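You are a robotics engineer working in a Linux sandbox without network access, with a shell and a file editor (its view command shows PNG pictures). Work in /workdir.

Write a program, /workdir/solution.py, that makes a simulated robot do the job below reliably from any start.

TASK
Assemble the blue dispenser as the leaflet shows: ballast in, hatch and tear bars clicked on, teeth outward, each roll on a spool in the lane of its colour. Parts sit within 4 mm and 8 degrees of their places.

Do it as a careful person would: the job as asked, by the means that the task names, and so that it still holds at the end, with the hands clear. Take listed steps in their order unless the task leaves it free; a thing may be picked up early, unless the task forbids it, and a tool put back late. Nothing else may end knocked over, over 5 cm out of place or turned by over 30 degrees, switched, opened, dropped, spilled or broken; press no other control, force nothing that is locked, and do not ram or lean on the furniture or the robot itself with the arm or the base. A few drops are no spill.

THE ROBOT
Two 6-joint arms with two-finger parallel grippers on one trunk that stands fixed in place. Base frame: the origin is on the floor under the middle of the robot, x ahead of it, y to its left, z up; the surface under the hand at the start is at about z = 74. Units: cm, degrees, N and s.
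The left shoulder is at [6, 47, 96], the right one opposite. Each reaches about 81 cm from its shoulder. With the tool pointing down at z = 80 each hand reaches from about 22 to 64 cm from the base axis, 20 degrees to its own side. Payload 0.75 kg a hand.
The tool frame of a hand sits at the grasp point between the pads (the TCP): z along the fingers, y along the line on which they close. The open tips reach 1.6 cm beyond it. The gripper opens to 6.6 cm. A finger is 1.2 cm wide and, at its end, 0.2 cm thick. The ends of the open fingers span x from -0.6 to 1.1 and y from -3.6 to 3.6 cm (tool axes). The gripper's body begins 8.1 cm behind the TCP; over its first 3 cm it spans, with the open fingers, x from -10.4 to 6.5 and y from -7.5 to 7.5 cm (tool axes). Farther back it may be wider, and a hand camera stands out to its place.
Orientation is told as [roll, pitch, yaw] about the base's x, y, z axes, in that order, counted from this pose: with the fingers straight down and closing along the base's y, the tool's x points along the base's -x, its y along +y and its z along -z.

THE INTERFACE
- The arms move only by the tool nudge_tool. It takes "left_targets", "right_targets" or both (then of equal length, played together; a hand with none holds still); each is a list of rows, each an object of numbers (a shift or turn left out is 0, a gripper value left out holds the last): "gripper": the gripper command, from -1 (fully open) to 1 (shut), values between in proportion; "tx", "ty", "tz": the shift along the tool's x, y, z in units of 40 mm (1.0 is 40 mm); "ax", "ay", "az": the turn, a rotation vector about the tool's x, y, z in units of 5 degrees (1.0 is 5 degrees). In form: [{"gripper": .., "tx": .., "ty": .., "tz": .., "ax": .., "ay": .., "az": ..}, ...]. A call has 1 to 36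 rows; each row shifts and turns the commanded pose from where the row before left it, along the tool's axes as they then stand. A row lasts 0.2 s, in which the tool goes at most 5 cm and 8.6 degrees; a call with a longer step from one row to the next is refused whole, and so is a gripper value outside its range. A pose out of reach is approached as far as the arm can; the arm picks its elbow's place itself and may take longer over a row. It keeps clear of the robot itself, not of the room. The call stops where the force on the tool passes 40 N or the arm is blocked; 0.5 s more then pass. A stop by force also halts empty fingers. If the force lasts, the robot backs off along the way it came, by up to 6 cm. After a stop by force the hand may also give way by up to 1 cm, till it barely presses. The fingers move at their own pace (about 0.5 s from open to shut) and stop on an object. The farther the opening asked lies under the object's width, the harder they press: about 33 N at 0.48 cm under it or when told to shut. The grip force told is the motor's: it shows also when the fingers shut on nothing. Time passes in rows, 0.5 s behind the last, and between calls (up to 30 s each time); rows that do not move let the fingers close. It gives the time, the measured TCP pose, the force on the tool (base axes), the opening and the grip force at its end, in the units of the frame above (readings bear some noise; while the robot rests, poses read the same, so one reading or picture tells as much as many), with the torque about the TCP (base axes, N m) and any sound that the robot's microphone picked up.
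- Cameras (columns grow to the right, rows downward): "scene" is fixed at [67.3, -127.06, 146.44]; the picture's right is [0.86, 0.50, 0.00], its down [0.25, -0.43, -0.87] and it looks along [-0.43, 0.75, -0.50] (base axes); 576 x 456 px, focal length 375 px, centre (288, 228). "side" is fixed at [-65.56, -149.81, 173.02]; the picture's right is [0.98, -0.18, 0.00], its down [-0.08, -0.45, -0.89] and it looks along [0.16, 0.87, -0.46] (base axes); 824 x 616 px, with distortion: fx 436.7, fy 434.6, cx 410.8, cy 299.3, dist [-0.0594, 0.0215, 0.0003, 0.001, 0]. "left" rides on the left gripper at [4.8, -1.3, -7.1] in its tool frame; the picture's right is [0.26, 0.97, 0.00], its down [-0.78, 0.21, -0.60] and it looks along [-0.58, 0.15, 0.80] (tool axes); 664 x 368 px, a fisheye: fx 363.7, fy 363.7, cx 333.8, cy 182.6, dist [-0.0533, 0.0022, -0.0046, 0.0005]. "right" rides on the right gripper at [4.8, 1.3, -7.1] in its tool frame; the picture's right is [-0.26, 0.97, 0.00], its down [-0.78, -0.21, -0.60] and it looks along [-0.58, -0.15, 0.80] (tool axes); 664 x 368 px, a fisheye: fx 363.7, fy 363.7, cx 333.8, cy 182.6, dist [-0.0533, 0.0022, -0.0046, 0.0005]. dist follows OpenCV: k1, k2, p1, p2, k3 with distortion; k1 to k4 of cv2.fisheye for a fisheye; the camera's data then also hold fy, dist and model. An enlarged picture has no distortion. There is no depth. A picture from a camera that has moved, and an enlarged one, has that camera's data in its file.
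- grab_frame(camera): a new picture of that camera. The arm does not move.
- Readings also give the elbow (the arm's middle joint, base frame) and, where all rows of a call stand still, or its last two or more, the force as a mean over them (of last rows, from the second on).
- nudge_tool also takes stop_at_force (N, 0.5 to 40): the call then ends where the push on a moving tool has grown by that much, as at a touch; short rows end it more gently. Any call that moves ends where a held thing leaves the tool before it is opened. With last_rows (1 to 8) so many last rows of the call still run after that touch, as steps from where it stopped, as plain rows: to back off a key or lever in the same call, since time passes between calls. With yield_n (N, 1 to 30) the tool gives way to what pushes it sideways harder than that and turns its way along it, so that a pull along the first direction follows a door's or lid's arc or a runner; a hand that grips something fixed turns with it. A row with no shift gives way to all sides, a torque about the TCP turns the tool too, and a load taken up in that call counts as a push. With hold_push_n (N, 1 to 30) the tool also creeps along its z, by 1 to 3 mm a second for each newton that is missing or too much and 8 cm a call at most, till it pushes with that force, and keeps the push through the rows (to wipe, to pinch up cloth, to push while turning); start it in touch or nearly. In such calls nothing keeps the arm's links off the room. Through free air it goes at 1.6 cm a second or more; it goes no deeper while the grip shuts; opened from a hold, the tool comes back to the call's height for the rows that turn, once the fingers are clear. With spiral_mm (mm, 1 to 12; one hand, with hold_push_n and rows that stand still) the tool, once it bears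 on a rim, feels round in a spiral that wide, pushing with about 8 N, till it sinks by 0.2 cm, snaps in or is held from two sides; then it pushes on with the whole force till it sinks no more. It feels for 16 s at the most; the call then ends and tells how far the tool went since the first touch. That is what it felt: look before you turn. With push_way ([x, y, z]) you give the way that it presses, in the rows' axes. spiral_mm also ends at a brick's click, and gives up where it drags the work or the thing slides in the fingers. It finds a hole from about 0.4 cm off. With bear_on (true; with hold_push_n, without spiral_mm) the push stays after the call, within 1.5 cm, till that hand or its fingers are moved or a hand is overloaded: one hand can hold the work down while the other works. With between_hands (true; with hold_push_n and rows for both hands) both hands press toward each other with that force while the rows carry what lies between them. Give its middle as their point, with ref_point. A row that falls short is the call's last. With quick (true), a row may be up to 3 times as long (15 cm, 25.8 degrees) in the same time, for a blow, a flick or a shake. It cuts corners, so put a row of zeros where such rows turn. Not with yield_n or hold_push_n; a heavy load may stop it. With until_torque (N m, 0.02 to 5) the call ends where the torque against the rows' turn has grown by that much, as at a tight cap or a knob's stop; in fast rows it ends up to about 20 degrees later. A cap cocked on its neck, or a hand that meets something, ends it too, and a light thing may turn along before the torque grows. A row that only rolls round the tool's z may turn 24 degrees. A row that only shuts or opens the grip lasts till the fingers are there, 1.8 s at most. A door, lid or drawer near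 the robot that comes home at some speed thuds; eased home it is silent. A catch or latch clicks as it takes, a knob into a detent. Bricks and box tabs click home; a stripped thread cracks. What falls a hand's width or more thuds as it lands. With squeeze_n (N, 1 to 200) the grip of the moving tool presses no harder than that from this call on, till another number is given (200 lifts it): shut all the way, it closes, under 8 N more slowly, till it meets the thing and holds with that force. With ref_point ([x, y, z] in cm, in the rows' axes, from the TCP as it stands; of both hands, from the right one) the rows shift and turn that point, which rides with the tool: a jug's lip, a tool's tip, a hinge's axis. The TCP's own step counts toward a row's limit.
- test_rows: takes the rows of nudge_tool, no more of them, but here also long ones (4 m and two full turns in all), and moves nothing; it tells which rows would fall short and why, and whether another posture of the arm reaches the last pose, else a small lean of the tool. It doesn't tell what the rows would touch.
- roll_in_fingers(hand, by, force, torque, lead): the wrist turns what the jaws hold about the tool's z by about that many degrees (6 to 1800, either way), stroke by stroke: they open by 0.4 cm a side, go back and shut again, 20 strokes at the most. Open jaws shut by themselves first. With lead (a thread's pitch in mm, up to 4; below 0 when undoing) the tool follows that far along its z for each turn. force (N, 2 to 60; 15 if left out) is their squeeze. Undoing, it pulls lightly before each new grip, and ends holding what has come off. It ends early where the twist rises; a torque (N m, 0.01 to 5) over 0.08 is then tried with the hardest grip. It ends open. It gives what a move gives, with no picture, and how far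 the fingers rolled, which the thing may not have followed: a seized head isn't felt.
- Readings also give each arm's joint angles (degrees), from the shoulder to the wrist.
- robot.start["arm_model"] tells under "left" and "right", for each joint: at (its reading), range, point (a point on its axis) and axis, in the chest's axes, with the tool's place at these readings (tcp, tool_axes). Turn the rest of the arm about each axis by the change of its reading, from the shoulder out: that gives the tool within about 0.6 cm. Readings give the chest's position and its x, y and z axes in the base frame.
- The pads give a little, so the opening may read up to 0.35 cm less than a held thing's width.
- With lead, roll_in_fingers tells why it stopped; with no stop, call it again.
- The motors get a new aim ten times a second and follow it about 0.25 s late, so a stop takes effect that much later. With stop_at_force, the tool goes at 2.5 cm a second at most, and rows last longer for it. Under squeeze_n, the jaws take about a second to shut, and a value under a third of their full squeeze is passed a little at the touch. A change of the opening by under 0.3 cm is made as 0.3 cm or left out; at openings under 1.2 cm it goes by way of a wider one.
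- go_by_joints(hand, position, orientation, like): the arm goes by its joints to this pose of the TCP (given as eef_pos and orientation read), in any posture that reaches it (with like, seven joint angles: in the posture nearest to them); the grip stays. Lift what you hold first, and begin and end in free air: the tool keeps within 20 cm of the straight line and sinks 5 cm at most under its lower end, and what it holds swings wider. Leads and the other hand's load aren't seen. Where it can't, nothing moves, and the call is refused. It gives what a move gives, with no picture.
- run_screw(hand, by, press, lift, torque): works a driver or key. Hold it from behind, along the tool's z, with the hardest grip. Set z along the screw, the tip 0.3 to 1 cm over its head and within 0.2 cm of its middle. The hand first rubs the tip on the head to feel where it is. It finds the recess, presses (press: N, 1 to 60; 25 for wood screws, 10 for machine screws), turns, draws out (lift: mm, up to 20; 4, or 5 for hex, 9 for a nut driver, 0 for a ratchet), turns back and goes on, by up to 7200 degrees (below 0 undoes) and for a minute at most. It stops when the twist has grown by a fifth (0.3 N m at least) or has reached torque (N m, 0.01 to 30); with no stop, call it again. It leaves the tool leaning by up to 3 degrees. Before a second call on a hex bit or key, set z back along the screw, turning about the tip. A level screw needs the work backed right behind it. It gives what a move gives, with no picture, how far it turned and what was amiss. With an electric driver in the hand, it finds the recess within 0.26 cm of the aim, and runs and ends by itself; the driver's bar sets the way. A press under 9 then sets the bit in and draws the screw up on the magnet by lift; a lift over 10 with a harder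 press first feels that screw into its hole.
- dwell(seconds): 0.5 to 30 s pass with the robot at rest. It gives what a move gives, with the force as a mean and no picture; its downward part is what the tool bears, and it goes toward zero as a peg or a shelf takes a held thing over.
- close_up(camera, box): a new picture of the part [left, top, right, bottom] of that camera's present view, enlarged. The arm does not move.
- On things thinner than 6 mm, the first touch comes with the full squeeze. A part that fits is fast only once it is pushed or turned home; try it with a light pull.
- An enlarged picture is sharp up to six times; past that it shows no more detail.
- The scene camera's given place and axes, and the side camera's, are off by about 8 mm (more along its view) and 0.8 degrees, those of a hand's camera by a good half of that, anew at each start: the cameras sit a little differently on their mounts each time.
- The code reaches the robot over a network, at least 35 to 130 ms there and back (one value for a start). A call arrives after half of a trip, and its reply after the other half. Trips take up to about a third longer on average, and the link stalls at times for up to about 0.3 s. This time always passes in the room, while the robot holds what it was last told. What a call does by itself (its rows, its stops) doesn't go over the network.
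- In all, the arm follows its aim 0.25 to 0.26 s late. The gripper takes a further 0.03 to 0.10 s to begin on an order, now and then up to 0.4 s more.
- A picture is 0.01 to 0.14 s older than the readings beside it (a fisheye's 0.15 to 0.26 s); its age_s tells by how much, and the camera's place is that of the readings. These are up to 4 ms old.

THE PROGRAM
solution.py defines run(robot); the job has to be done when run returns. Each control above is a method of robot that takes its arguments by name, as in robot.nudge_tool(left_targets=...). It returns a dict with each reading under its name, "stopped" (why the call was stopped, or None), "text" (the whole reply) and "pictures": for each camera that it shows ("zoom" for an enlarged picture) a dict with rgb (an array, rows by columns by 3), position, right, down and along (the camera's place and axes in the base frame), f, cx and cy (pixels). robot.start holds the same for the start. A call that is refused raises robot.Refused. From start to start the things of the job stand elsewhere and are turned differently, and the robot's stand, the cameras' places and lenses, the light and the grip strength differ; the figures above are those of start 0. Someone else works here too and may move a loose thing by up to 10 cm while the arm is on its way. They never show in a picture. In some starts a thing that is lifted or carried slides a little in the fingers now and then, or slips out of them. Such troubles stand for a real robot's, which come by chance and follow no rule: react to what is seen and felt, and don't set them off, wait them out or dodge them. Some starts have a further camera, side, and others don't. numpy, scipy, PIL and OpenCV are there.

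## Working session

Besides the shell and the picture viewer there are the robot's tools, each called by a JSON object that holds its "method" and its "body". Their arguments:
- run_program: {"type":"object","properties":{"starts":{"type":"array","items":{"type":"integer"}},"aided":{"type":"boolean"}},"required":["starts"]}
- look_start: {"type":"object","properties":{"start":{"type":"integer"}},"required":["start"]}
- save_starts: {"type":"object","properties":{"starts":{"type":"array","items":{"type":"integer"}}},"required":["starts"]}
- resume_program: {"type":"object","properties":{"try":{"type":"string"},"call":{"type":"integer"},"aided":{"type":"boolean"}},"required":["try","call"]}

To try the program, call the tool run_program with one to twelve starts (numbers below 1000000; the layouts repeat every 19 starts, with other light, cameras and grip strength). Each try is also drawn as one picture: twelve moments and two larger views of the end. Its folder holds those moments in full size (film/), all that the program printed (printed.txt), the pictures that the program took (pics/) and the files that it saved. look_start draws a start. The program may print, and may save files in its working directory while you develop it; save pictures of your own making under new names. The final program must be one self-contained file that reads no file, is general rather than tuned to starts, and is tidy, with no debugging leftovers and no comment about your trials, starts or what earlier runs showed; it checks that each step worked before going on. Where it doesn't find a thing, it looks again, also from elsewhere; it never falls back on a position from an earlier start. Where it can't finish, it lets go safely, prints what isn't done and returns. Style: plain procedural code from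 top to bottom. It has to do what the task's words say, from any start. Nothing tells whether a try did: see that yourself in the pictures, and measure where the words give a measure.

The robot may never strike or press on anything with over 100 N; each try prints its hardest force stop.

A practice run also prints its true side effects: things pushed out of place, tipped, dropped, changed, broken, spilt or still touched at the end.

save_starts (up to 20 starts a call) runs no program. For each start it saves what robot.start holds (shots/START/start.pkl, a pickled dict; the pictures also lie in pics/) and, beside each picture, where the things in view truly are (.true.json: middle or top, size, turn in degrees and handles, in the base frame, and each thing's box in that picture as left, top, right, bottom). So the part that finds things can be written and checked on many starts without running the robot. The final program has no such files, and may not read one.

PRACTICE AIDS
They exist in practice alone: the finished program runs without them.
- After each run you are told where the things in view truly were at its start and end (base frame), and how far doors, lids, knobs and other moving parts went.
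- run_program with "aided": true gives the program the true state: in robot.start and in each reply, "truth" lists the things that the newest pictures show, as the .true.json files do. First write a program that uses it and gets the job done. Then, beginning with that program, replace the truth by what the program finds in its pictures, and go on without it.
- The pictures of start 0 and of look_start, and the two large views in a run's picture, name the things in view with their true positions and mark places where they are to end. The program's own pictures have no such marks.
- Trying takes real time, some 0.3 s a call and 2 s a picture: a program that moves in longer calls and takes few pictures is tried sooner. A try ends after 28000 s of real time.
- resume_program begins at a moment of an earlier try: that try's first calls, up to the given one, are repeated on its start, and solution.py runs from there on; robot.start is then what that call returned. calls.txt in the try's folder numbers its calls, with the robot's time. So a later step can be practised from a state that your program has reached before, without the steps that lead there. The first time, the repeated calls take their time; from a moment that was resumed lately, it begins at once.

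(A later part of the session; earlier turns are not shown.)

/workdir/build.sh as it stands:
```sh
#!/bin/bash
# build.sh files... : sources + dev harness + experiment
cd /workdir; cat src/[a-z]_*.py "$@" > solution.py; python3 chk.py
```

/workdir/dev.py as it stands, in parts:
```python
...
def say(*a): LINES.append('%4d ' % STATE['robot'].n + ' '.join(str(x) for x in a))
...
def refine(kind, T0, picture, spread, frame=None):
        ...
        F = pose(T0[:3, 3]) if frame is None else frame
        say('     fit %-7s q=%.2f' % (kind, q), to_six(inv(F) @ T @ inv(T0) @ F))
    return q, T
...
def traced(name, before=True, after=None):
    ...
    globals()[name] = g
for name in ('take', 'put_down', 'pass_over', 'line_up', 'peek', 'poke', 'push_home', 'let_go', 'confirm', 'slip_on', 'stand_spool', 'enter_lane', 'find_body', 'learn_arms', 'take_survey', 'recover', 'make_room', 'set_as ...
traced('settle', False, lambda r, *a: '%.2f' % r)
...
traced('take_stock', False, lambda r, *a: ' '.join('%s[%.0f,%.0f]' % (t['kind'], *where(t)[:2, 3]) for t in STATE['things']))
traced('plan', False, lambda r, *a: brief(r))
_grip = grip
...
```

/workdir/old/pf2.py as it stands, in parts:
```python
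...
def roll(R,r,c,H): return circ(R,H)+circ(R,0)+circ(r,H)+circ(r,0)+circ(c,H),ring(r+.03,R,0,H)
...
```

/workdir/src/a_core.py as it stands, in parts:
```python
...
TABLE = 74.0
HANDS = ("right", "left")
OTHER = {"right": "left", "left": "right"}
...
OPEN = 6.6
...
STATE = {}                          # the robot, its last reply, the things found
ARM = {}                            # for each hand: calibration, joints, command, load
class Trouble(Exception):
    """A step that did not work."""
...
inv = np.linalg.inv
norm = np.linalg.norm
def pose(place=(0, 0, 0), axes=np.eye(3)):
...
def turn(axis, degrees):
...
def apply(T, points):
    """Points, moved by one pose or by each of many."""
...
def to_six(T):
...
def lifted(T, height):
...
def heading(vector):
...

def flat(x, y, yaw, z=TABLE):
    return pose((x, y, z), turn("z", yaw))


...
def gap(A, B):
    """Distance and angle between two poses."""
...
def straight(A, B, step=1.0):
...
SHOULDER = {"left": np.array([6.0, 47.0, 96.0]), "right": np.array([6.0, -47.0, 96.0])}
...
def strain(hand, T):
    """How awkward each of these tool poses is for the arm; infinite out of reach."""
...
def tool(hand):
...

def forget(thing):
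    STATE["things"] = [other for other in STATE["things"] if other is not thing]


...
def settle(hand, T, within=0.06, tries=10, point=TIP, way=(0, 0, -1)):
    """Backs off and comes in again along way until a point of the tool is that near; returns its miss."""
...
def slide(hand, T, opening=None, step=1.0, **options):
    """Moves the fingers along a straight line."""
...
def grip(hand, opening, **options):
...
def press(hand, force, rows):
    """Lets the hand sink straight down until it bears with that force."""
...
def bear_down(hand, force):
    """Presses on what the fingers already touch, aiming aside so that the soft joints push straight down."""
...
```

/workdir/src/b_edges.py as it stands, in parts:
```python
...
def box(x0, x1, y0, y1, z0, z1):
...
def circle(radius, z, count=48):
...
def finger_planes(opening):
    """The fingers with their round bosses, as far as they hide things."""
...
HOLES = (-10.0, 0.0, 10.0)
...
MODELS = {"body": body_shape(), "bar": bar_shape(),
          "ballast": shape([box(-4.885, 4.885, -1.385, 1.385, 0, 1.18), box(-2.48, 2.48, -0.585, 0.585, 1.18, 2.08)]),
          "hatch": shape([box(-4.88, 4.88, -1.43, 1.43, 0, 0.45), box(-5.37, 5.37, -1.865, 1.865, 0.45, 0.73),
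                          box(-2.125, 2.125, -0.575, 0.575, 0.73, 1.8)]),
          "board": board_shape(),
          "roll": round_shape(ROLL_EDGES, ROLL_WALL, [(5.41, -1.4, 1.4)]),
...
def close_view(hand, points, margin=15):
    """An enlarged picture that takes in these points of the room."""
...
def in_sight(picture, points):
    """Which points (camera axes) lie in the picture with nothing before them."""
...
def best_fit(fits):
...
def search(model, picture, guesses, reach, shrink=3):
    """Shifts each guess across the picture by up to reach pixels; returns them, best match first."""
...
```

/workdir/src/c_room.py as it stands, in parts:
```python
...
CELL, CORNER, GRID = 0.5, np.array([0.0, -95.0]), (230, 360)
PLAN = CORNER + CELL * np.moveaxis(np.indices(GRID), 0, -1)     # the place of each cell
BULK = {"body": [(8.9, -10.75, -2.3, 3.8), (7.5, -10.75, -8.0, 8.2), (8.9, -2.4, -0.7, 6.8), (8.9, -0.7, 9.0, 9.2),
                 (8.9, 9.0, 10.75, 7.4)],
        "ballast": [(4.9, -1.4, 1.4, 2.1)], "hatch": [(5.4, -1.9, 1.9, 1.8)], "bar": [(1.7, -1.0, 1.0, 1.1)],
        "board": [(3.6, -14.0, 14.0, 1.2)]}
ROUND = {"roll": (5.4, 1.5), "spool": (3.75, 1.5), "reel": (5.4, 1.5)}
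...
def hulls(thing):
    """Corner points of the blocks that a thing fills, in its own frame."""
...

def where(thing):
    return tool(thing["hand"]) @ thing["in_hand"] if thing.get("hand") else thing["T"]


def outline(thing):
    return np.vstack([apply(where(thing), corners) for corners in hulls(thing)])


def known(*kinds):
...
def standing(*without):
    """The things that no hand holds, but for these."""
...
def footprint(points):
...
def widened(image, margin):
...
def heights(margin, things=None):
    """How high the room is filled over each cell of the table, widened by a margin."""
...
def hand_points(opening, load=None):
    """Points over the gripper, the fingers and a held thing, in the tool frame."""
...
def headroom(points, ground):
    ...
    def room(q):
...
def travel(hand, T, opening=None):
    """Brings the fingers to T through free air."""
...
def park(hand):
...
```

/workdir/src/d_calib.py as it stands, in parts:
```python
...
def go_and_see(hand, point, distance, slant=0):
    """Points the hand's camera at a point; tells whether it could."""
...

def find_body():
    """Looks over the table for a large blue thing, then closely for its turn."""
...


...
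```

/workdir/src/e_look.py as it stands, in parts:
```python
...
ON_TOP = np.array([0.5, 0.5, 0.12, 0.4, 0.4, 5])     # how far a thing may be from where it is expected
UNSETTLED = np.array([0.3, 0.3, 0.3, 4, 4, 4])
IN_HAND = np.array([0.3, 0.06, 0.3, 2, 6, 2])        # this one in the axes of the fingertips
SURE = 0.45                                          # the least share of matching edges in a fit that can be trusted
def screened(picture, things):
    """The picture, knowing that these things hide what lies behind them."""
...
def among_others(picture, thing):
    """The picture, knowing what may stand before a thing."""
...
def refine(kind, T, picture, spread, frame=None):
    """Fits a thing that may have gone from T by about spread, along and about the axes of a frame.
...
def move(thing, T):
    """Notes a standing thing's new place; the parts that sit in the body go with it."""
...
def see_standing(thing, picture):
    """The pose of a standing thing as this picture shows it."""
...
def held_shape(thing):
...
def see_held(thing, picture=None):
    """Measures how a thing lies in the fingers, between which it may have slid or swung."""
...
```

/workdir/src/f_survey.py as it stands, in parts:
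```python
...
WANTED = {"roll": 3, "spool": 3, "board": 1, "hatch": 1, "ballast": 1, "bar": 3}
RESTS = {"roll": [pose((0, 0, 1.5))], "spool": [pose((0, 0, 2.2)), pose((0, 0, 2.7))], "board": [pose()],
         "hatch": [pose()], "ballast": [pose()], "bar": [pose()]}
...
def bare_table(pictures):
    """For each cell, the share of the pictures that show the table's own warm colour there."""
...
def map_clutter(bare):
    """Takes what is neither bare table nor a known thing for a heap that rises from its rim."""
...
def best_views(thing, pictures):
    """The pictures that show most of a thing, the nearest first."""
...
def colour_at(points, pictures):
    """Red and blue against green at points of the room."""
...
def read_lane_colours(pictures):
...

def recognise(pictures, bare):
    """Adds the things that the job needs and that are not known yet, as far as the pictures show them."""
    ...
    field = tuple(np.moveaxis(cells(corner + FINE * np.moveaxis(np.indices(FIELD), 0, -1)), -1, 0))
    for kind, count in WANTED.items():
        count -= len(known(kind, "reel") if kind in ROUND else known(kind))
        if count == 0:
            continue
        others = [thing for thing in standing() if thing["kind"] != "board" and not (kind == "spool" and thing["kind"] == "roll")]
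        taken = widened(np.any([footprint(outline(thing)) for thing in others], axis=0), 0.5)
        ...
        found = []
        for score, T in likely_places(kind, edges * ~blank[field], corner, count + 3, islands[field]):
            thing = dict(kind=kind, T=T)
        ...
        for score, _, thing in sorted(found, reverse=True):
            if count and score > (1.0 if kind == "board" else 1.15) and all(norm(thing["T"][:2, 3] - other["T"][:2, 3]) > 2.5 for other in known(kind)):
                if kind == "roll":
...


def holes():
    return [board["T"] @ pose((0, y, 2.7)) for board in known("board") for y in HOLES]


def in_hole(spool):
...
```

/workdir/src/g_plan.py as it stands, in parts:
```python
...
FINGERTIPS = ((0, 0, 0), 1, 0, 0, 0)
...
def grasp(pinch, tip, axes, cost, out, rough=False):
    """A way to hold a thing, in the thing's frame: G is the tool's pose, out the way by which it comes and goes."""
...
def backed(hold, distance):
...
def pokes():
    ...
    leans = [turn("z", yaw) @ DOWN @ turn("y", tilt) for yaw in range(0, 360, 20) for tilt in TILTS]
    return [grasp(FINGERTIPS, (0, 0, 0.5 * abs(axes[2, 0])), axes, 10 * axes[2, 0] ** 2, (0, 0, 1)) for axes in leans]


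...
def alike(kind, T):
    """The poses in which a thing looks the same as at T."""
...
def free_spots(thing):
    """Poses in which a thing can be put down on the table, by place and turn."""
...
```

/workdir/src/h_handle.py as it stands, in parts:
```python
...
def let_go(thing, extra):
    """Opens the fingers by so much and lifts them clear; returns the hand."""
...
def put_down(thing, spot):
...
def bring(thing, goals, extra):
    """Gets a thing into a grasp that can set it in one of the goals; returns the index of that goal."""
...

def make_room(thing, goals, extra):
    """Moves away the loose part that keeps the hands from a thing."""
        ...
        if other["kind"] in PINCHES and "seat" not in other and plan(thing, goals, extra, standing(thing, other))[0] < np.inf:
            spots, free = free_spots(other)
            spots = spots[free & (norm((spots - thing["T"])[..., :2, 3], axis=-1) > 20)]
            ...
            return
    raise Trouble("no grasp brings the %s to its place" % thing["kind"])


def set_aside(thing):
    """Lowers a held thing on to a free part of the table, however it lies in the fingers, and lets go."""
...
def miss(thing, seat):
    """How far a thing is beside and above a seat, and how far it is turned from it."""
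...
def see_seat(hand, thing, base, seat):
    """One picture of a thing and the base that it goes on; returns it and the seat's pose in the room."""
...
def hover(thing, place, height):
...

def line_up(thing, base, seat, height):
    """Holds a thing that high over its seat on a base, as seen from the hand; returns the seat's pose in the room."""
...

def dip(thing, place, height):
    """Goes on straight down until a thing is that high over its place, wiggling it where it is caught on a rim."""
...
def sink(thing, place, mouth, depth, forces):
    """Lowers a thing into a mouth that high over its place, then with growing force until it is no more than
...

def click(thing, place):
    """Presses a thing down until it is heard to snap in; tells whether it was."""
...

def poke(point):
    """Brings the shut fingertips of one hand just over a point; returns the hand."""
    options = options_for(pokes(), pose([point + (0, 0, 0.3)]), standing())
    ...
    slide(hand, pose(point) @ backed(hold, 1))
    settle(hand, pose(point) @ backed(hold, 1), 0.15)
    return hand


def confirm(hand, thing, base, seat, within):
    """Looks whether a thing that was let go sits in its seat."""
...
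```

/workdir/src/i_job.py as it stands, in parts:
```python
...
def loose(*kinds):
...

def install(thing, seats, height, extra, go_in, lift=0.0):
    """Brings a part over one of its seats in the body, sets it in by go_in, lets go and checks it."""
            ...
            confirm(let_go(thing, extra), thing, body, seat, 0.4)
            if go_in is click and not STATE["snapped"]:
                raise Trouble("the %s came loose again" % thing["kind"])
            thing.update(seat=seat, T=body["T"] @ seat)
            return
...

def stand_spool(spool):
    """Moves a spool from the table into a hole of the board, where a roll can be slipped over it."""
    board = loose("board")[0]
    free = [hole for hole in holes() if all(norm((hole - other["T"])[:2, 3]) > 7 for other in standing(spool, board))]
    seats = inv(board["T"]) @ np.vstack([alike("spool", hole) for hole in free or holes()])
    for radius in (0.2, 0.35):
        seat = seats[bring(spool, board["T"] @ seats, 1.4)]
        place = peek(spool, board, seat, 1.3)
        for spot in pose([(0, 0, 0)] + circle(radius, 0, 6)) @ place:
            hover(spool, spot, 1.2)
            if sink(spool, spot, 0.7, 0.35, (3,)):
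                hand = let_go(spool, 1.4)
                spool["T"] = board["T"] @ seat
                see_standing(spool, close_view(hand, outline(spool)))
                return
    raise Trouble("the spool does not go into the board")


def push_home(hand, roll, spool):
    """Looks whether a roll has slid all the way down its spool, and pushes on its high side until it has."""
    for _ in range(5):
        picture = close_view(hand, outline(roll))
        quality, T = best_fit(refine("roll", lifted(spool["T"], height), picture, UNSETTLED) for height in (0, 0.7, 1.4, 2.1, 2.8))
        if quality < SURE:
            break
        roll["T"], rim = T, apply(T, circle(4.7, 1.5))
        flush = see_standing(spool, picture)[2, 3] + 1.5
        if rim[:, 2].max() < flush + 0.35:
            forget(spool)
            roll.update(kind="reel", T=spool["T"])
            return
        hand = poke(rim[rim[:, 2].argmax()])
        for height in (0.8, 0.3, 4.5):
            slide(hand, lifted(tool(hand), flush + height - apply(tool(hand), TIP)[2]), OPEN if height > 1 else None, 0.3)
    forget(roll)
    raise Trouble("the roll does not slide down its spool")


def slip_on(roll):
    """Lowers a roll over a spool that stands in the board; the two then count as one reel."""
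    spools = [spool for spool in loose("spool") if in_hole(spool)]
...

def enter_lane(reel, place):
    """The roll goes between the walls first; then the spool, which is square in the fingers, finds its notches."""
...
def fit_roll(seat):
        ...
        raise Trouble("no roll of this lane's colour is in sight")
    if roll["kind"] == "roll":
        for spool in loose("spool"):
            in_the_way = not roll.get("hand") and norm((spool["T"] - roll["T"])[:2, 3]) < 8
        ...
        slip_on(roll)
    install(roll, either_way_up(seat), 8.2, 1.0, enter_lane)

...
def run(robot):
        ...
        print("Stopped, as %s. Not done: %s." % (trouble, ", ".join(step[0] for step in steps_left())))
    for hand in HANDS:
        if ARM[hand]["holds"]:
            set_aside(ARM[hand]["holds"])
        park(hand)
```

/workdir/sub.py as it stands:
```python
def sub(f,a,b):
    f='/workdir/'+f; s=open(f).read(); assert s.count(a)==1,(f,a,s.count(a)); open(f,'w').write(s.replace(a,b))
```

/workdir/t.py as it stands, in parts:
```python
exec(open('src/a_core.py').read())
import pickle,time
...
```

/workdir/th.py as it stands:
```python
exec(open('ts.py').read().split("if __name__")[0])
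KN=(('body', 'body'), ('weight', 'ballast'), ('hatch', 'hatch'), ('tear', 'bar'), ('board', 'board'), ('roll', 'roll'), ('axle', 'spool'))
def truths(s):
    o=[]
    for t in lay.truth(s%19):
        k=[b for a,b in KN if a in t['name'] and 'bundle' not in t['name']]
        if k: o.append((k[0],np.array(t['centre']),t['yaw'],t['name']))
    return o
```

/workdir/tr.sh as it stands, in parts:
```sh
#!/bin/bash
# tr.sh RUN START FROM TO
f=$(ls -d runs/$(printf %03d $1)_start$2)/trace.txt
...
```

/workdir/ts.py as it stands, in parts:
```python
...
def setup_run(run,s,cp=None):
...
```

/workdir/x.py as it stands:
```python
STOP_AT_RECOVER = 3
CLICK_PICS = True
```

```bash
cd /workdir && sed -n 1,40p ts.py | cut -c1-260; cat > t9.py <<'E'
exec(open('th.py').read())
rows=[]
for s in (0,1,4,5,7,10,11,14,15,16,17,18):
    L=setup_run('25',s)
    for e in L:
        if e['kind']=='pic' and str(e['tag']).startswith('line_up'):
            pr=[p for p in e.get('priors',[]) if p[0]=='body']
            held=[t for t in e['things'] if t[2]]
            if not pr or not held: continue
            h=e['pic']['hand'];arm=ARM[h];k,W,_=held[0]
            lens=dict(arm['lens'],rgb=np.zeros((368,664,0)),screens=[(arm['mount'],finger_planes(e['opening'])),(inv(W)@e['tool']@arm['mount'],MODELS[k]['planes'])])
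            P=apply(pr[0][1],MODELS['body']['points']);P=P[norm(P[:,:2]-W[:2,3],axis=1)<6]
            rows.append((in_sight(lens,apply(inv(e['tool']@arm['mount']),P)).mean(),s,e['n'],k,max(p[2] for p in pr),len(P)))
for r in sorted(rows)[:40]: print('%.3f %d %d %s q%.2f %d'%r)
print(len(rows))
E
python3 t9.py
```

```text
exec(open('ld.py').read())
import time,lay
def setup_run(run,s,cp=None):
    L=load(run,s)
    f=sorted(glob.glob(rundir(run,s)+'/cp_*.pkl'))[0] if cp is None else rundir(run,s)+'/cp_%04d.pkl'%cp
    arm,state,n=pickle.load(open(f,'rb'));ARM.update(arm);STATE.clear();STATE.update(state)
    return L
def ortho(P,z=TABLE,tr=lambda p:p['rgb']):
    st=np.array([np.where(s[...,None],r,np.nan) for r,s in (on_plan(p,tr(p).astype(np.float32),z) for p in P)])
    return np.nan_to_num(np.nanmedian(st,0)),(~np.isnan(st[...,0])).sum(0)
def viewgrid(a): return np.ascontiguousarray(a[20:200,20:310][::-1,::-1])
if __name__=='__main__':
  ims=[]
  for s in range(10):
    L=setup_run(19,s);P=[pic(e) for e in L if e['kind']=='pic' and e['tag']=='survey']
    o,n=ortho(P);ims.append(viewgrid(o[...,::-1]).astype(np.uint8))
    if s<2: ims.append(viewgrid(cv2.applyColorMap((n*40).clip(0,255).astype(np.uint8),cv2.COLORMAP_JET)))
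  mont(ims,'v/a.png',3,620)
0.000 0 364 reel q1.00 734
0.000 1 343 reel q0.95 669
0.000 1 372 reel q0.97 669
0.000 1 722 reel q0.93 670
0.000 10 348 reel q0.86 669
0.000 10 351 reel q0.93 670
0.000 10 355 reel q0.87 670
0.000 10 363 reel q0.92 671
0.000 10 368 reel q0.84 670
0.000 10 386 reel q0.91 671
0.000 10 392 reel q0.90 672
0.000 10 397 reel q0.91 669
0.000 10 405 reel q0.90 671
0.000 14 604 reel q0.00 671
0.000 14 639 reel q0.00 669
0.003 0 373 reel q0.84 735
0.004 0 367 reel q0.88 737
0.004 7 366 reel q1.00 727
0.009 16 373 reel q0.85 678
0.018 0 458 reel q1.00 670
0.019 1 734 reel q0.88 671
0.020 14 431 reel q0.85 737
0.022 7 372 reel q0.84 672
0.022 1 725 reel q0.87 671
0.023 14 462 reel q0.87 736
0.027 14 401 reel q0.88 735
0.027 14 443 reel q0.90 735
0.028 1 738 reel q0.89 671
0.030 0 471 reel q0.74 671
0.030 7 445 reel q0.85 735
0.031 0 461 reel q0.79 671
0.031 1 731 reel q0.80 671
0.033 18 512 reel q0.91 671
0.033 14 579 reel q0.84 669
0.034 0 263 reel q0.90 671
0.037 14 415 reel q0.89 736
0.037 0 466 reel q0.69 671
0.037 16 379 reel q0.84 669
0.041 14 410 reel q0.90 736
0.043 1 350 reel q1.00 671
298
```

```bash
cd /workdir && ./tr.sh 25 10 335 425 | grep -v "fit reel\|settle"; python3 pv.py 25 -S 10 -n 348,386 -c 2 -s 500
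```

```text
 335 fit body q=0.84 [ 0.04 -0.04 0.06 0.1 0.01 -0.08]
 335 see_seat [-0.15 -0.03 9.66] ang 1.0
 340 fit body q=0.81 [-0. -0.04 0.05 0.07 0.02 0.01]
 340 see_seat [-0.05 0.04 8.33] ang 0.1
 340 enter_lane reel [48.6 4. 81.1]
 342 wiggle [ 0.32 -0.15 6.72] ang 0.8
 342 dip 6.60: [ 0.32 -0.15 6.72] ang 0.8 (2 calls)
 343 press 2/28 [ 0.32 -0.14 6.71] ang 0.8 F [3.7, 0.7, 4.5]
 345 plan (-7.07 (0 right w3.0/t90 None) place 13)
 345 line_up reel body [-5.6 3.8 6.9] 8.20
 348 fit body q=0.86 [ 0.02 0.03 0. -0.04 0.01 2.34]
 348 see_seat [ 0.28 0.24 10.93] ang 2.8
 351 fit body q=0.93 [-0. 0.04 -0.06 -0.13 -0.07 -2.51]
 351 see_seat [-0.1 -0.19 8.37] ang 3.2
 355 fit body q=0.87 [-0.07 -0.09 0.02 -0.08 -0.19 0.03]
 355 see_seat [-0.07 0.04 8.09] ang 2.4
 363 fit body q=0.92 [-0.01 0.02 0.03 -0.12 -0.08 -0.02]
 363 see_seat [ 0.19 -0.06 8.41] ang 2.3
 368 fit body q=0.84 [-0. 0.01 0.01 -0.11 -0.07 -0.03]
 368 see_seat [-0.07 0.24 8.34] ang 2.8
 368 enter_lane reel [48.6 4.1 81. ]
 369 dip 6.60: [0.09 0.23 6.57] ang 2.7
 370 press 2/27 [0.17 0.21 1.69] ang 2.7 F [-0.6, -1.8, 5.9]
 371 press 1/8 [0.17 0.21 1.69] ang 2.7 F [-1.3, -1.5, 4.3]
 378 dip 2.20: [ 0.06 -0.01 2.48] ang 0.1
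 379 press 4/15 [0.15 0.04 1.62] ang 0.3 F [-0.7, -3.2, 7.4]
 380 press 5/12 [0.16 0.05 1.61] ang 0.3 F [-2.3, -4.4, 7.7]
 381 press 6/12 [0.17 0.05 1.6 ] ang 0.3 F [-3.2, -6.4, 8.5]
 382 press 8/12 [0.19 0.07 1.59] ang 0.3 F [-5.7, -8.5, 9.7]
 384 plan (-7.13 (0 right w3.0/t90 None) place 13)
 384 line_up reel body [-5.6 3.8 6.9] 8.20
 386 fit body q=0.91 [-0.04 -0.12 -0. -0.14 0.02 0.88]
 386 see_seat [ 0.18 0.4 10.45] ang 1.0
 392 fit body q=0.90 [-0.01 0.1 0.01 -0.13 -0.02 -0.51]
 392 see_seat [-0.01 -0.09 8.12] ang 0.5
 397 fit body q=0.91 [-0.05 -0.07 -0.05 -0.1 -0.08 -0.04]
 397 see_seat [0.08 0.12 8.23] ang 0.1
 405 fit body q=0.90 [ 0.05 0.04 0.01 -0.13 -0.08 0.14]
 405 see_seat [-0.08 -0.06 8.14] ang 0.1
 405 enter_lane reel [48.5 4. 81. ]
 406 dip 6.60: [-0. -0.04 6.58] ang 0.2
 407 press 2/27 [ 0.1 -0.02 1.47] ang 0.3 F [-2.7, -5.1, 5.8]
 408 press 1/8 [ 0.1 -0.01 1.47] ang 0.3 F [-3.2, -4.4, 4.6]
 414 dip 2.20: [ 0.04 -0.07 2.17] ang 0.2
 415 press 4/14 [ 0.22 -0.1 0.1 ] ang 0.2 F [-3.1, -7.2, 9.9]
 416 press 1/8 [ 0.22 -0.09 0.09] ang 0.2 F [-5.7, -7.1, 5.4]
 416 let_go reel 1.00
 418 confirm right reel body [-5.6 3.8 6.9] 0.40
 419 fit body q=0.82 [ 0. -0.03 0.02 0.01 -0.03 0.05]
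 419 see_seat [ 0.22 -0.04 0.06] ang 0.2
 419 CHECKPOINT
 419 ===== fit_roll real 1758 clock 841.4
 419 slip_on roll
 419 plan (0.81 (0.41 left w1.5/t0 0) place 0)
 419 take roll (0.41 left w1.5/t0 0)
 422 fit roll q=0.91 [-0.01 -0.13 -0.03 -0.09 0.03 -0. ]
2
```

View /workdir/v/a.png

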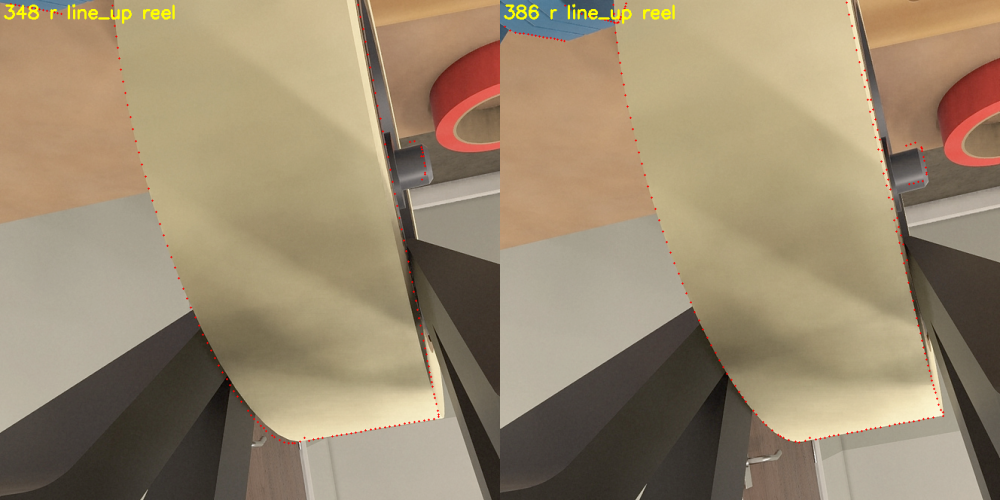

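```bash
cd /workdir && cat > t9.py <<'E'
from sub import sub
import re
s=open('src/h_handle.py').read()
a=s.index('def line_up(');b=s.index('def dip(')
s=s[:a]+'''def surround(base, seat):
    """Points along the edges of a base round a seat, in the room."""
    edges = MODELS[base["kind"]]["points"]
    edges = edges[(norm(edges[:, :2] - seat[:2, 3], axis=1) < (6 if base["kind"] == "body" else 3.55)) & (edges[:, 2] > 1)]
    return np.vstack([apply(base["T"], edges[::1 + len(edges) // 50]) + shift for shift in circle(0.8, 0, 4)])


def shares_in_view(thing, poses, points):
    """For each pose of the tool, the share of these points that its camera would see past the held thing."""
    arm = ARM[thing["hand"]]
    lens = dict(arm["lens"], screens=[(arm["mount"], finger_planes(thing["width"])),
                                      (inv(thing["in_hand"]) @ arm["mount"], MODELS[thing["kind"]]["planes"])])
    return in_sight(lens, apply(inv(poses @ arm["mount"]), points).reshape(-1, 3)).reshape(len(poses), -1).mean(1)


def peek(thing, base, seat, height):
    """Looks past a held thing at a seat that it is going to hide, and comes over it; returns its pose in the room."""
    hand, points = thing["hand"], surround(base, seat)
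    offers = np.array([(*shift, lean) for radius in range(0, 13, 2) for up in (0, 2, 5) for lean in (0, 20, -20, 40, -40)
                       for shift in circle(radius, up, min(12, 1 + 3 * radius))])
    over = lifted(base["T"] @ seat @ inv(thing["in_hand"]), height + 2)
    poses = np.array([pose(offer[:3]) @ over @ pose(axes=turn("y", offer[3])) for offer in offers])
    own, ground = hand_points(thing["width"], thing), heights(1.5)
    costs = norm(offers / (40, 40, 40, 120), axis=1) + strain(hand, poses) / 200 + [headroom(apply(T, own), ground) < 1 for T in poses]
    park(OTHER[hand])
    travel(hand, poses[np.argmax(shares_in_view(thing, poses, points).clip(0, 0.7) - costs)])
    place = see_standing(base, close_view(hand, np.vstack([points, (base["T"] @ seat)[:3, 3] + box(-5, 5, -5, 5, -2, 1)]))) @ seat
    travel(hand, lifted(place @ inv(thing["in_hand"]), height + 2))
    see_held(thing)
    return place


def line_up(thing, base, seat, height):
    """Holds a thing that high over its seat on a base, as seen from the hand; returns the seat's pose in the room."""
    hand, over = thing["hand"], lifted(base["T"] @ seat @ inv(thing["in_hand"]), height)
    if shares_in_view(thing, np.array([over, lifted(over, 2)]), surround(base, seat)).min() < 0.06:
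        place = peek(thing, base, seat, height)
        hover(thing, place, height)
        return place
    park(OTHER[hand])
    travel(hand, lifted(over, 2))
    place = see_seat(hand, thing, base, seat)[1]
    for attempt in range(4):
        hover(thing, place, height)
        place = see_seat(hand, thing, base, seat)[1]
        beside, above, angle = miss(thing, place)
        if abs(above - height) < 0.4 and max(beside / 0.05, angle / 0.8) < 1.5 + attempt / 2:
            break
    return place


'''+s[b:]
a=s.index('def click(');b=s.index('def poke(')
s=s[:a]+'''def snap_in(hand):
    """Presses harder and harder on what is under the fingers until it is heard to snap in."""
    press(hand, 4, 6)
    for force in (20, 27, 32):
        if not STATE["snapped"]:
            bear_down(hand, force)
    bear_down(hand, 6)


def click(thing, place):
    """Presses a held thing on to its place; tells whether it got there."""
    STATE["snapped"] = False
    dip(thing, place, -0.05)
    snap_in(thing["hand"])
    return STATE["snapped"] or max(miss(thing, place)[:2]) < 0.3


'''+s[b:]
open('src/h_handle.py','w').write(s)
sub('src/h_handle.py','''    """Brings the shut fingertips of one hand just over a point; returns the hand."""''','''    """Brings the shut fingertips of one hand down on a point; returns the hand."""''')
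sub('src/h_handle.py','''    settle(hand, pose(point) @ backed(hold, 1), 0.15)
''','''    settle(hand, pose(point) @ backed(hold, 1), 0.15)
    slide(hand, pose(point) @ hold["G"], step=0.25)
''')
sub('src/g_plan.py','''    return [grasp(FINGERTIPS, (0, 0, 0.5 * abs(axes[2, 0])), axes, 10 * axes[2, 0] ** 2, (0, 0, 1)) for axes in leans]''',
'''    return [grasp(FINGERTIPS, np.sign(axes[2, 0]) * axes[:, 0] / 2, axes, 10 * axes[2, 0] ** 2, (0, 0, 1)) for axes in leans]''')
sub('src/i_job.py','''            if go_in is click and not STATE["snapped"]:
                raise Trouble("the %s came loose again" % thing["kind"])
''','''            if go_in is click and not STATE["snapped"]:
                confirm(press_home(thing), thing, body, seat, 0.4)
''')
sub('src/i_job.py','''def install(''','''def press_home(thing):
    """Presses with the fingertips on a part that lies on its seat but has not snapped in; returns the hand."""
    hand = poke(apply(thing["T"], (0, 0, BULK[thing["kind"]][0][3])))
    snap_in(hand)
    slide(hand, lifted(tool(hand), 4))
    grip(hand, OPEN)
    if not STATE["snapped"]:
        thing["fallen"] = True
        raise Trouble("the %s does not snap in" % thing["kind"])
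    return hand


def install(''')
E
python3 t9.py; ./tr.sh 25 7 495 560 | grep -v "settle" | head -60
```

```text
 496 fit roll q=0.93 [-0.16 0.1 -0.04 -0.03 -0.08 -0.01]
 500 seize 1.48 (4 calls)
 502 fit pinched roll q=0.92 [-0.07 0.04 0.01 -0.12 -0.02 -0.11]
 502 plan (-7.59 (0 left w1.5/t0 None) place 7)
 502 peek roll spool [0. 0. 0.] 3.50
 504 fit pinched roll q=0.94 [-0.03 0.04 0.01 -0.13 0.21 0.28]
 504 fit spool q=0.71 [ 0. -0. -0.13 -0.05 -0.32 -0.01]
 504 see_seat [-1.13 -1.62 5.16] ang 0.6
 506 fit pinched roll q=0.96 [-0.01 0.04 -0. -0.16 0.05 0.39]
 512 wiggle [0.05 0.3 1.7 ] ang 0.3
 512 dip 1.58: [0.05 0.3 1.7 ] ang 0.3 (2 calls)
 512 let_go roll 1.20
 514 push_home left roll spool
 515 fit roll q=0.47 [ 0.1 0.47 0.42 1.04 1.52 -0.04]
 515 fit roll q=0.48 [ 0.1 0.49 -0.24 2.24 1.42 -0.01]
 515 fit roll q=0.48 [ 0.09 0.46 -0.88 1.34 1.57 -1.1 ]
 515 fit roll q=0.93 [ 0.17 0.13 -0.27 -12. -5.87 0. ]
 515 fit roll q=0.93 [ 0.17 0.13 -0.96 -12.05 -5.79 0.6 ]
 515 fit spool q=0.81 [ 0.34 -0.19 -0.06 0.14 -0.03 -0.01]
 515 poke .
 521 fit roll q=0.48 [ 0.88 0.14 -0.21 -0.21 -8.97 0.01]
 521 fit roll q=0.49 [ 0.6 -0.01 -0.72 4.74 -12.65 -0.03]
 521 fit roll q=0.38 [-0.11 -0.3 -0.05 5.74 -0.6 -0.01]
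 521 fit roll q=0.37 [-0.5 -0.02 -0.27 7.69 -5.43 -0. ]
 521 fit roll q=0.29 [ 0.76 -0.22 -0.45 -0.48 -3.31 0.19]
 521 fit spool q=0.40 [0.88 0.21 0.1 0.18 0.03 0.01]
 521 fit spool q=0.38 [ 1.01 0.03 0.05 -0.08 -0.04 -0.69]
 521 !! push_home the spool is not where it was
 521 !! slip_on the spool is not where it was
 521 CHECKPOINT
 521 recover
 521 take_survey .
 552 take_stock body[53,5] reel[57,5] reel[57,11] board[41,21] hatch[48,5] ballast[48,5] bar[44,-1] bar[44,5] bar[44,10]
 552 CHECKPOINT
 552 recover
 552 take_survey .
```

```bash
cd /workdir && cat > t9.py <<'E'
from sub import sub
s=open('src/i_job.py').read()
a=s.index('def stand_spool(');b=s.index('def enter_lane(')
s=s[:a]+'''def stand_spool(spool):
    """Moves a spool into a hole of the board, where a roll can be slipped over it, or aside if none is free."""
    board = loose("board")[0]
    free = [hole for hole in holes() if all(norm(outline(other)[:, :2] - hole[:2, 3], axis=1).min() > 4.2
                                            and norm((other["T"] - hole)[:2, 3]) > 5 for other in standing(spool, board))]
    if not free:
        return move_away(spool, board)
    seats = inv(board["T"]) @ np.vstack([alike("spool", hole) for hole in free])
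    for radius in (0.2, 0.35):
        seat = seats[bring(spool, board["T"] @ seats, 1.4)]
        place = peek(spool, board, seat, 1.3)
        for spot in pose([(0, 0, 0)] + circle(radius, 0, 6)) @ place:
            hover(spool, spot, 1.2)
            if sink(spool, spot, 0.7, 0.35, (3,)):
                hand = let_go(spool, 1.4)
                spool["T"] = board["T"] @ seat
                see_standing(spool, close_view(hand, outline(spool)))
                return
    raise Trouble("the spool does not go into the board")


def push_home(roll, spool, picture):
    """Looks whether a roll has slid all the way down its spool, and pushes on its high side until it has;
    the two then count as one reel."""
    for _ in range(4):
        fits = [refine("roll", lifted(spool["T"], height), picture, UNSETTLED) for height in (0, 0.7, 1.4, 2.1, 2.8)]
        quality, T = best_fit(fits + [refine("roll", lifted(spool["T"], 1.8), picture, TUMBLED)])
        if quality < SURE:
            break
        roll.update(T=T, fallen=True)
        rim, flush = apply(T, circle(4.25, 1.5)), see_standing(spool, picture)[2, 3] + 1.5
        if rim[:, 2].max() < flush + 0.35:
            return unite(roll, spool)
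        if tilt(T) > 7:
            break
        hand = poke(rim[rim[:, 2].argmax()])
        for height in (0.3, 4.5):
            slide(hand, lifted(tool(hand), flush + height - apply(tool(hand), hand_points(0))[:, 2].min()), step=0.3)
        grip(hand, OPEN)
        picture = look_at(roll["T"][:3, 3])
    raise Trouble("the roll does not slide down its spool")


def over_spool(roll, place):
    """Lowers a roll with its far side first until the inner finger nears the spool; tells whether it went on straight."""
    hand, pinch = roll["hand"], pose(roll["hold"]["point"])
    hover(roll, place @ pose((0, -0.15, 0), turn("x", 3)), 3.7)
    depth = 2.0 - apply(inv(roll["in_hand"]), hand_points(roll["width"]))[:, 2].min()
    if dip(roll, place, depth) > 2.4:
        return False
    slide(hand, where(roll) @ pinch @ pose((0, 0, -0.2), turn("x", -3)) @ inv(roll["in_hand"] @ pinch))
    picture = among_others(close_view(hand, outline(roll)), roll)
    guesses = [where(roll) @ pinch @ pose(axes=turn("x", angle)) @ inv(pinch) for angle in (0, -6, -12)]
    return tilt(best_fit(refine(held_shape(roll), T, picture, UNSETTLED, T @ pinch) for T in guesses)[1]) < 5


def slip_on(roll):
    """Puts a roll on a spool that stands in the board."""
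    spools, seats = [spool for spool in loose("spool") if in_hole(spool)], alike("roll", np.eye(4))
    if not spools:
        move_away(roll, loose("board")[0])
        raise Trouble("no spool stands in the board")
    for _ in range(3):
        index = bring(roll, np.vstack([lifted(spool["T"] @ seats, 2.2) for spool in spools]), 1.6)
        spool = spools[index // len(seats)]
        place = peek(roll, spool, seats[index % len(seats)], 3.5)
        if over_spool(roll, place):
            return push_home(roll, spool, close_view(let_go(roll, 1.2), outline(roll)))
        slide(roll["hand"], lifted(tool(roll["hand"]), 5.5 - miss(roll, place)[1]))
        see_held(roll)
    raise Trouble("the roll does not go over the spool")


'''+s[b:]
a=s.index('    if roll["kind"] == "roll":\n        for spool');b=s.index('    install(roll, either_way_up')
s=s[:a]+'''    for spool in sorted(known("spool"), key=lambda spool: (not spool.get("hand"), gap(where(spool), where(roll))[0])):
        apart = np.inf if roll.get("hand") else norm((where(spool) - roll["T"])[:2, 3])
        if roll["kind"] == "reel":
            break
        if in_hole(spool) and apart < 0.6 and tilt(roll["T"]) < 7:
            push_home(roll, spool, look_at(roll["T"][:3, 3]))
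        elif not in_hole(spool) and (apart < 8 or not any(map(in_hole, known("spool")))):
            stand_spool(spool)
    if roll["kind"] == "roll":
        slip_on(roll)
'''+s[b:]
s=s.replace('''    for hand in HANDS:
        if ARM[hand]["holds"]:
            set_aside(ARM[hand]["holds"])
        park(hand)
''','''    for hand in HANDS:
        try:
            if ARM[hand]["holds"]:
                set_aside(ARM[hand]["holds"])
            park(hand)
        except (Trouble, robot.Refused) as trouble:
            print("The %s hand could not be taken away, as %s." % (hand, trouble))
''')
open('src/i_job.py','w').write(s)
sub('src/a_core.py','''def flat(''','''def tilt(T):
    return np.degrees(np.arccos(np.clip(T[2, 2], -1, 1)))


def flat(''')
sub('src/h_handle.py','''def make_room(''','''def move_away(thing, other):
    """Puts a thing down on a free part of the table, well away from another."""
    spots, free = free_spots(thing)
    spots = spots[free & (norm((spots - other["T"])[..., :2, 3], axis=-1) > 20)]
    spots = spots[np.argsort(norm(spots[:, :2, 3] - (42, where(thing)[1, 3]), axis=1))[:200]]
    put_down(thing, spots[bring(thing, spots, 1.6)])


def make_room(''')
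s=open('src/h_handle.py').read()
a=s.index('            spots, free = free_spots(other)');b=s.index('    raise Trouble("no grasp brings')
s=s[:a]+'            return move_away(other, thing)\n'+s[b:]
open('src/h_handle.py','w').write(s)
E
python3 t9.py; grep -n "tilt" src/*.py | cut -c1-150
```

```text
src/a_core.py:73:def tilt(T):
src/a_core.py:82:    """The pose old, shifted and turned as far towards new as it can go without rising or tilting."""
src/g_plan.py:36:    for pinch, tilt, flip in itertools.product(PINCHES[kind], TILTS, (0, 180)):
src/g_plan.py:37:        axes = turn("z", 90 * (pinch[1] == 0) + flip) @ DOWN @ turn("y", tilt)
src/g_plan.py:39:        hard_to_measure = kind == "bar" and 0 < tilt < 45
src/g_plan.py:40:        result.append(grasp(pinch, tip, axes, (tilt / 25) ** 2 + 2 * hard_to_measure, (0, 0, 1)))
src/g_plan.py:46:    leans = [turn("z", yaw) @ DOWN @ turn("y", tilt) for yaw in range(0, 360, 20) for tilt in TILTS]
src/g_plan.py:61:    for pinch, (skew, slant, tilt, depth), flip in itertools.product(ROUGH_PINCHES[thing["kind"]], samples, (0, 180)):
src/g_plan.py:64:        overlap = 0.55 + depth + np.radians(0.3 * abs(tilt) - 0.5 * pinch[2] * abs(slant))
src/g_plan.py:67:            axes = level @ turn("z", flip) @ DOWN @ turn("y", tilt)
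src/g_plan.py:68:            cost = (tilt / 25) ** 2 + (skew / 12) ** 2 + (slant / 6) ** 2 + ((1.1 - overlap) / 0.25) ** 2
src/i_job.py:98:        if tilt(T) > 7:
src/i_job.py:118:    return tilt(best_fit(refine(held_shape(roll), T, picture, UNSETTLED, T @ pinch) for T in guesses)[1]) < 5
src/i_job.py:157:        if in_hole(spool) and apart < 0.6 and tilt(roll["T"]) < 7:
```

```bash
cd /workdir && cat > t9.py <<'E'
from sub import sub
import re
for f in ('src/a_core.py','src/i_job.py'):
    s=open(f).read();open(f,'w').write(re.sub(r'\btilt\(', 'tipped(', s))
sub('src/a_core.py','''def tipped(T):
''','''def tipped(T):
    """How far a pose is from upright."""
''')
sub('src/i_job.py','''    slide(hand, where(roll) @ pinch @ pose((0, 0, -0.2), turn("x", -3)) @ inv(roll["in_hand"] @ pinch))
''','')
sub('src/i_job.py','for T in guesses)[1]) < 5\n','for T in guesses)[1]) < 6\n')
sub('src/a_core.py','''def forget(thing):
    STATE["things"] = [other for other in STATE["things"] if other is not thing]
''','''def where(thing):
    return tool(thing["hand"]) @ thing["in_hand"] if thing.get("hand") else thing["T"]


def forget(thing):
    STATE["things"] = [other for other in STATE["things"] if other is not thing]
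    STATE["lost at"] = where(thing)[:2, 3]
''')
sub('src/c_room.py','''def where(thing):
    return tool(thing["hand"]) @ thing["in_hand"] if thing.get("hand") else thing["T"]


''','')
sub('src/d_calib.py','''def find_body():''','''def look_at(point, size=7, slant=15):
    """An enlarged picture of a place on the table, from whichever hand gets a view of it."""
    for hand in sorted(HANDS, key=lambda hand: (bool(ARM[hand]["holds"]), norm(SHOULDER[hand] - point))):
        if go_and_see(hand, point, 24, slant) or go_and_see(hand, point, 34, slant):
            return close_view(hand, point + circle(size, 0, 12))
    raise Trouble("no camera gets a view of a place on the table")


def find_body():''')
sub('src/e_look.py','''IN_HAND =''','''TUMBLED = np.array([0.5, 0.5, 0.9, 9, 9, 6])
IN_HAND =''')
s=open('src/f_survey.py').read()
a=s.index('def holes():')
s=s[:a]+'''def ways_to_lie(kind):
    """Poses in which a thing that has fallen may lie on the table or on something low."""
    leans = [turn("x", angle) for angle in ((0, 14, 28, 90) if kind in ROUND else range(0, 360, 30))]
    result = []
    for axes in leans + [turn("y", 90), turn("y", -90)] * (kind == "bar"):
        corners = np.vstack(hulls(dict(kind=kind))) @ axes.T
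        result += [flat(0, 0, yaw, height) @ pose(-np.r_[corners.mean(0)[:2], corners[:, 2].min()], axes)
                   for yaw in range(0, 360, 10) for height in ((0, 1.2) if kind in ROUND else (0,))]
    return np.array(result)


def inspect(kind, place):
    """Looks closely from two sides for a thing that may lie any way up near a place, and adds it if it is there."""
    pictures, fits = [], [(0.0, None)]
    for slant in (0, 35):
        picture = screened(look_at(np.r_[place, TABLE + 1], 10, slant), [thing for thing in STATE["things"] if thing["kind"] != "board"])
        guesses = inv(picture["camera"]) @ flat(*place, 0) @ ways_to_lie(kind)
        scale = picture["f"] / guesses[0, 2, 3]
        shrink = int(1 + scale * np.ptp(MODELS[kind]["points"][:, 0]) / 55)
        guesses = [picture["camera"] @ T for T in search(MODELS[kind], picture, guesses, 7 * scale, shrink)]
        guesses = [T for T in guesses if all(gap(T, where(twin))[0] > 2 for twin in known(kind, "reel"))][:6]
        guesses += [where(roll) for roll in known("roll") if kind == "spool" and norm(where(roll)[:2, 3] - place) < 5]
        fits += [refine(kind, T, picture, TUMBLED) for T in guesses]
        if best_fit(fits)[0] < SURE:
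            return
        place = best_fit(fits)[1][:2, 3]
        pictures.append(picture)
    quality, T = best_fit((np.mean([refine(kind, T, picture, UNSETTLED / 2)[0] for picture in pictures]), T)
                          for quality, T in fits if quality >= SURE)
    if quality > SURE + 0.05:
        T = T @ pose(axes=turn("x", 180 * (kind in ROUND and T[2, 2] < 0)))
        rests = [flat(*T[:2, 3], heading(T[:3, 0])) @ rest for rest in RESTS[kind]]
        rest = min(rests, key=lambda rest: gap(rest, T)[0])
        fallen = gap(rest, T)[0] > 0.4 or tipped(T) > 5
        add(dict(kind=kind, T=T if fallen else rest, fallen=fallen), pictures)


def odd_places(bare):
    """Places on the table where something lies that is not known, beginning where a thing was last lost."""
    unexplained = STATE["tabletop"] & (bare < 0.6) & ~widened(np.any([footprint(outline(thing)) for thing in standing()], axis=0), 1.5)
    amount = ndimage.gaussian_filter(unexplained.astype(float), 2 / CELL)
    lost = STATE.get("lost at", known("body")[0]["T"][:2, 3])
    places = sorted(PLAN[(amount == ndimage.maximum_filter(amount, 17)) & (amount > 0.03)], key=lambda place: norm(place - lost))
    return [lost] + places[:6]


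def holes():
    return [board["T"] @ pose((0, y, 2.7)) for board in known("board") for y in HOLES]


def in_hole(spool):
    return not (spool.get("hand") or spool.get("fallen")) and any(norm((hole - spool["T"])[:2, 3]) < 1.5 for hole in holes())


def still_there(thing, pictures):
    fits = [refine(thing["kind"], thing["T"], among_others(picture, thing), ON_TOP) for picture in best_views(thing, pictures)]
    return not fits or best_fit(fits)[0] >= SURE


def take_stock(pictures):
    """Brings the list of things and the map of the table up to date."""
    body = known("body")[0]
    if not still_there(body, pictures):
        move(body, find_body()["T"])
    if "lane colours" not in STATE:
        read_lane_colours(pictures)
    for thing in standing(body):
        if "seat" not in thing and not still_there(thing, pictures):
            forget(thing)
    bare, sure = bare_table(pictures), list(STATE["things"])
    recognise(pictures, bare)
    map_clutter(bare)
    for thing in standing(*sure):
        if thing["kind"] == "spool":
            thing["T"][2, 3] = TABLE + (2.7 if in_hole(thing) else 2.2)
        if "lost at" in STATE and thing["kind"] != "board":
            STATE["things"] = [other for other in STATE["things"] if other is not thing]
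            inspect(thing["kind"], thing["T"][:2, 3])
    for place, kind in itertools.product(odd_places(bare), WANTED):
        if missing(kind) and kind != "board":
            inspect(kind, place)
    map_clutter(bare)
'''
s=s.replace('''    for kind, count in WANTED.items():
        count -= len(known(kind, "reel") if kind in ROUND else known(kind))
        if count == 0:
            continue
''','''    for kind in filter(missing, WANTED):
''').replace('corner, count + 3, islands','corner, missing(kind) + 3, islands')
a=s.index('            if count and score >');b=s.index('def ways_to_lie')
s=s[:a]+'''            alone = all(norm((thing["T"] - other["T"])[:2, 3]) > 2.5 for other in known(kind))
            if alone and missing(kind) and score > (1.0 if kind == "board" else 1.15):
                add(thing, views)


'''+s[b:]
s=s.replace('''def recognise(''','''def missing(kind):
    return max(0, WANTED[kind] - len(known(kind, "reel") if kind in ROUND else known(kind)))


def add(thing, pictures):
    if thing["kind"] == "roll":
        thing["colour"] = colour_at(apply(thing["T"], circle(4.75, 1.5)), best_views(thing, pictures) or pictures)
    STATE["things"].append(thing)


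def recognise(''')
open('src/f_survey.py','w').write(s)
sub('src/i_job.py','''            return unite(roll, spool)
''','''            forget(spool)
            roll.update(kind="reel", T=spool["T"], fallen=False)
            return
''')
sub('dev.py',"'make_room', 'set_aside')","'make_room', 'set_aside', 'move_away', 'press_home', 'over_spool')")
sub('dev.py',"traced('plan',","traced('inspect', True, lambda r, *a: '%s %s -> %s' % (a[0], a[1], [(t['kind'], to_six(t['T']).round(1), t.get('fallen')) for t in STATE['things'][-1:] if t['kind'] == a[0]]))\ntraced('plan',")
sub('dev.py',"        say('     fit %-7s","        if not TAG[-1].startswith('inspect'): say('     fit %-7s")
E
python3 t9.py; python3 mkcp.py 25 521 7; echo 'STOP_AT_RECOVER = 4
def experiment():
    STATE["lost at"] = np.array([41., 21.]); STATE["recovers"] = 0
    recover()
    while steps_left(): attempt(*steps_left()[0][1:])
' > x.py; ./build.sh dev.py cp.py x.py; ls -d runs/025_start7; ./tr.sh 25 7 490 503 | head; python3 - <<'E'
exec(open('th.py').read())
L=setup_run('25',7,521)
print([(t['kind'],t['T'][:3,3].round(1)) for t in STATE['things']])
e=[e for e in L if e['kind']=='pic' and e['n']<=521][-1]
print([(t[0],t[1][:3,3].round(1)) for t in e['things'] if t[0] in('roll','spool')])
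E
```

```text
unused: ['STOP_AT_RECOVER']
runs/025_start7
 490 press 3/10 [0.07 0.1 0.05] ang 0.4 F [-1.3, 0.8, 7.8]
 491 press 1/8 [0.07 0.1 0.05] ang 0.4 F [-0.9, -0.2, 5.5]
 491 let_go spool 1.40
 494 fit spool q=0.76 [ 0.06 -0.04 -0.07 0.07 -0.14 -0. ]
 494 slip_on roll
 494 plan (0.81 (0.41 left w1.5/t0 24) place 0)
 494 take roll (0.41 left w1.5/t0 24)
 496 fit roll q=0.93 [-0.16 0.1 -0.04 -0.03 -0.08 -0.01]
 497 settle 0.04
 500 seize 1.48 (4 calls)
[('body', array([53.3,  4.8, 74.1])), ('roll', array([52.3, 21.8, 76.7])), ('reel', array([57. ,  4.9, 81. ])), ('reel', array([56.9, 10.6, 81. ])), ('board', array([41.4, 20.6, 74. ])), ('hatch', array([47.9,  4.7, 77.5])), ('ballast', array([47.9,  4.7, 75.2])), ('bar', array([43.9, -1.1, 81.1])), ('bar', array([43.8,  4.6, 81.1])), ('bar', array([43.6, 10.2, 81.1]))]
[('roll', array([51.5, 22.1, 78.5])), ('spool', array([51.7, 21.8, 76.7]))]
```

```bash
cd /workdir && sed -i 's/\[41., 21.\]/[51.7, 21.8]/' x.py && ./build.sh dev.py cp.py x.py
```

```text
unused: ['STOP_AT_RECOVER']
```

{"method": "resume_program", "body": {"try": "025_start7", "call": 521, "aided": true}}

```text
start 7: the program ran to its end; ended at 1605 s after 193 calls; force stops 1, the hardest at 40 N; side effects: none; picture: runs/026_start7/film.png
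truly, at the start (base frame, cm): blue dispenser body middle [53.1, 4.9, 78.6], turned -88.0 degrees; axle spool middle [34.7, -3.5, 76.2], turned -179.0 degrees; cream stay tape roll middle [62.8, -37.0, 75.5], turned -34.0 degrees; axle spool middle [41.9, 20.3, 76.7], turned 98.0 degrees; purple stay tape roll middle [56.8, 33.8, 75.5], turned -177.0 degrees; axle spool middle [51.8, 21.6, 76.7], turned 98.0 degrees; red stay tape roll middle [37.7, 34.3, 75.5], turned -28.0 degrees; iron ballast weight middle [44.5, -20.4, 75.0], turned 99.0 degrees; steel tear bar middle [53.9, -10.8, 74.5], turned 103.0 degrees; steel tear bar middle [48.0, -8.8, 74.5], turned -142.0 degrees; steel tear bar middle [31.6, -15.2, 74.5], turned 72.0 degrees; black ballast hatch middle [55.9, -18.4, 74.9], turned -149.0 degrees; spool board middle [41.9, 20.3, 74.6], turned -82.0 degrees
truly, at the end (base frame, cm): blue dispenser body middle [53.2, 4.9, 78.6], turned -88.0 degrees; axle spool middle [57.1, -0.6, 81.2], turned 2.0 degrees; cream stay tape roll middle [56.8, 10.7, 81.0], turned -178.0 degrees; axle spool middle [57.0, 4.8, 81.2], turned 1.0 degrees; purple stay tape roll middle [57.0, 4.9, 81.0], turned 0.0 degrees; axle spool middle [56.8, 10.7, 81.2], turned 2.0 degrees; red stay tape roll middle [57.1, -0.6, 81.0], turned -178.0 degrees; iron ballast weight middle [47.8, 4.6, 76.4], turned -88.0 degrees; steel tear bar middle [43.5, 4.6, 81.8], turned -88.0 degrees; steel tear bar middle [43.3, 10.2, 81.8], turned -88.0 degrees; steel tear bar middle [43.6, -1.0, 81.8], turned -88.0 degrees; black ballast hatch middle [47.8, 4.7, 78.5], turned 92.0 degrees; dispenser leaflet middle [80.2, 0.7, 87.3], turned -80.0 degrees; spool board middle [41.7, 20.5, 74.6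], turned -82.0 degrees
Looking again, as the roll is not where it was.
seated 8 calls 714 real 2449
```

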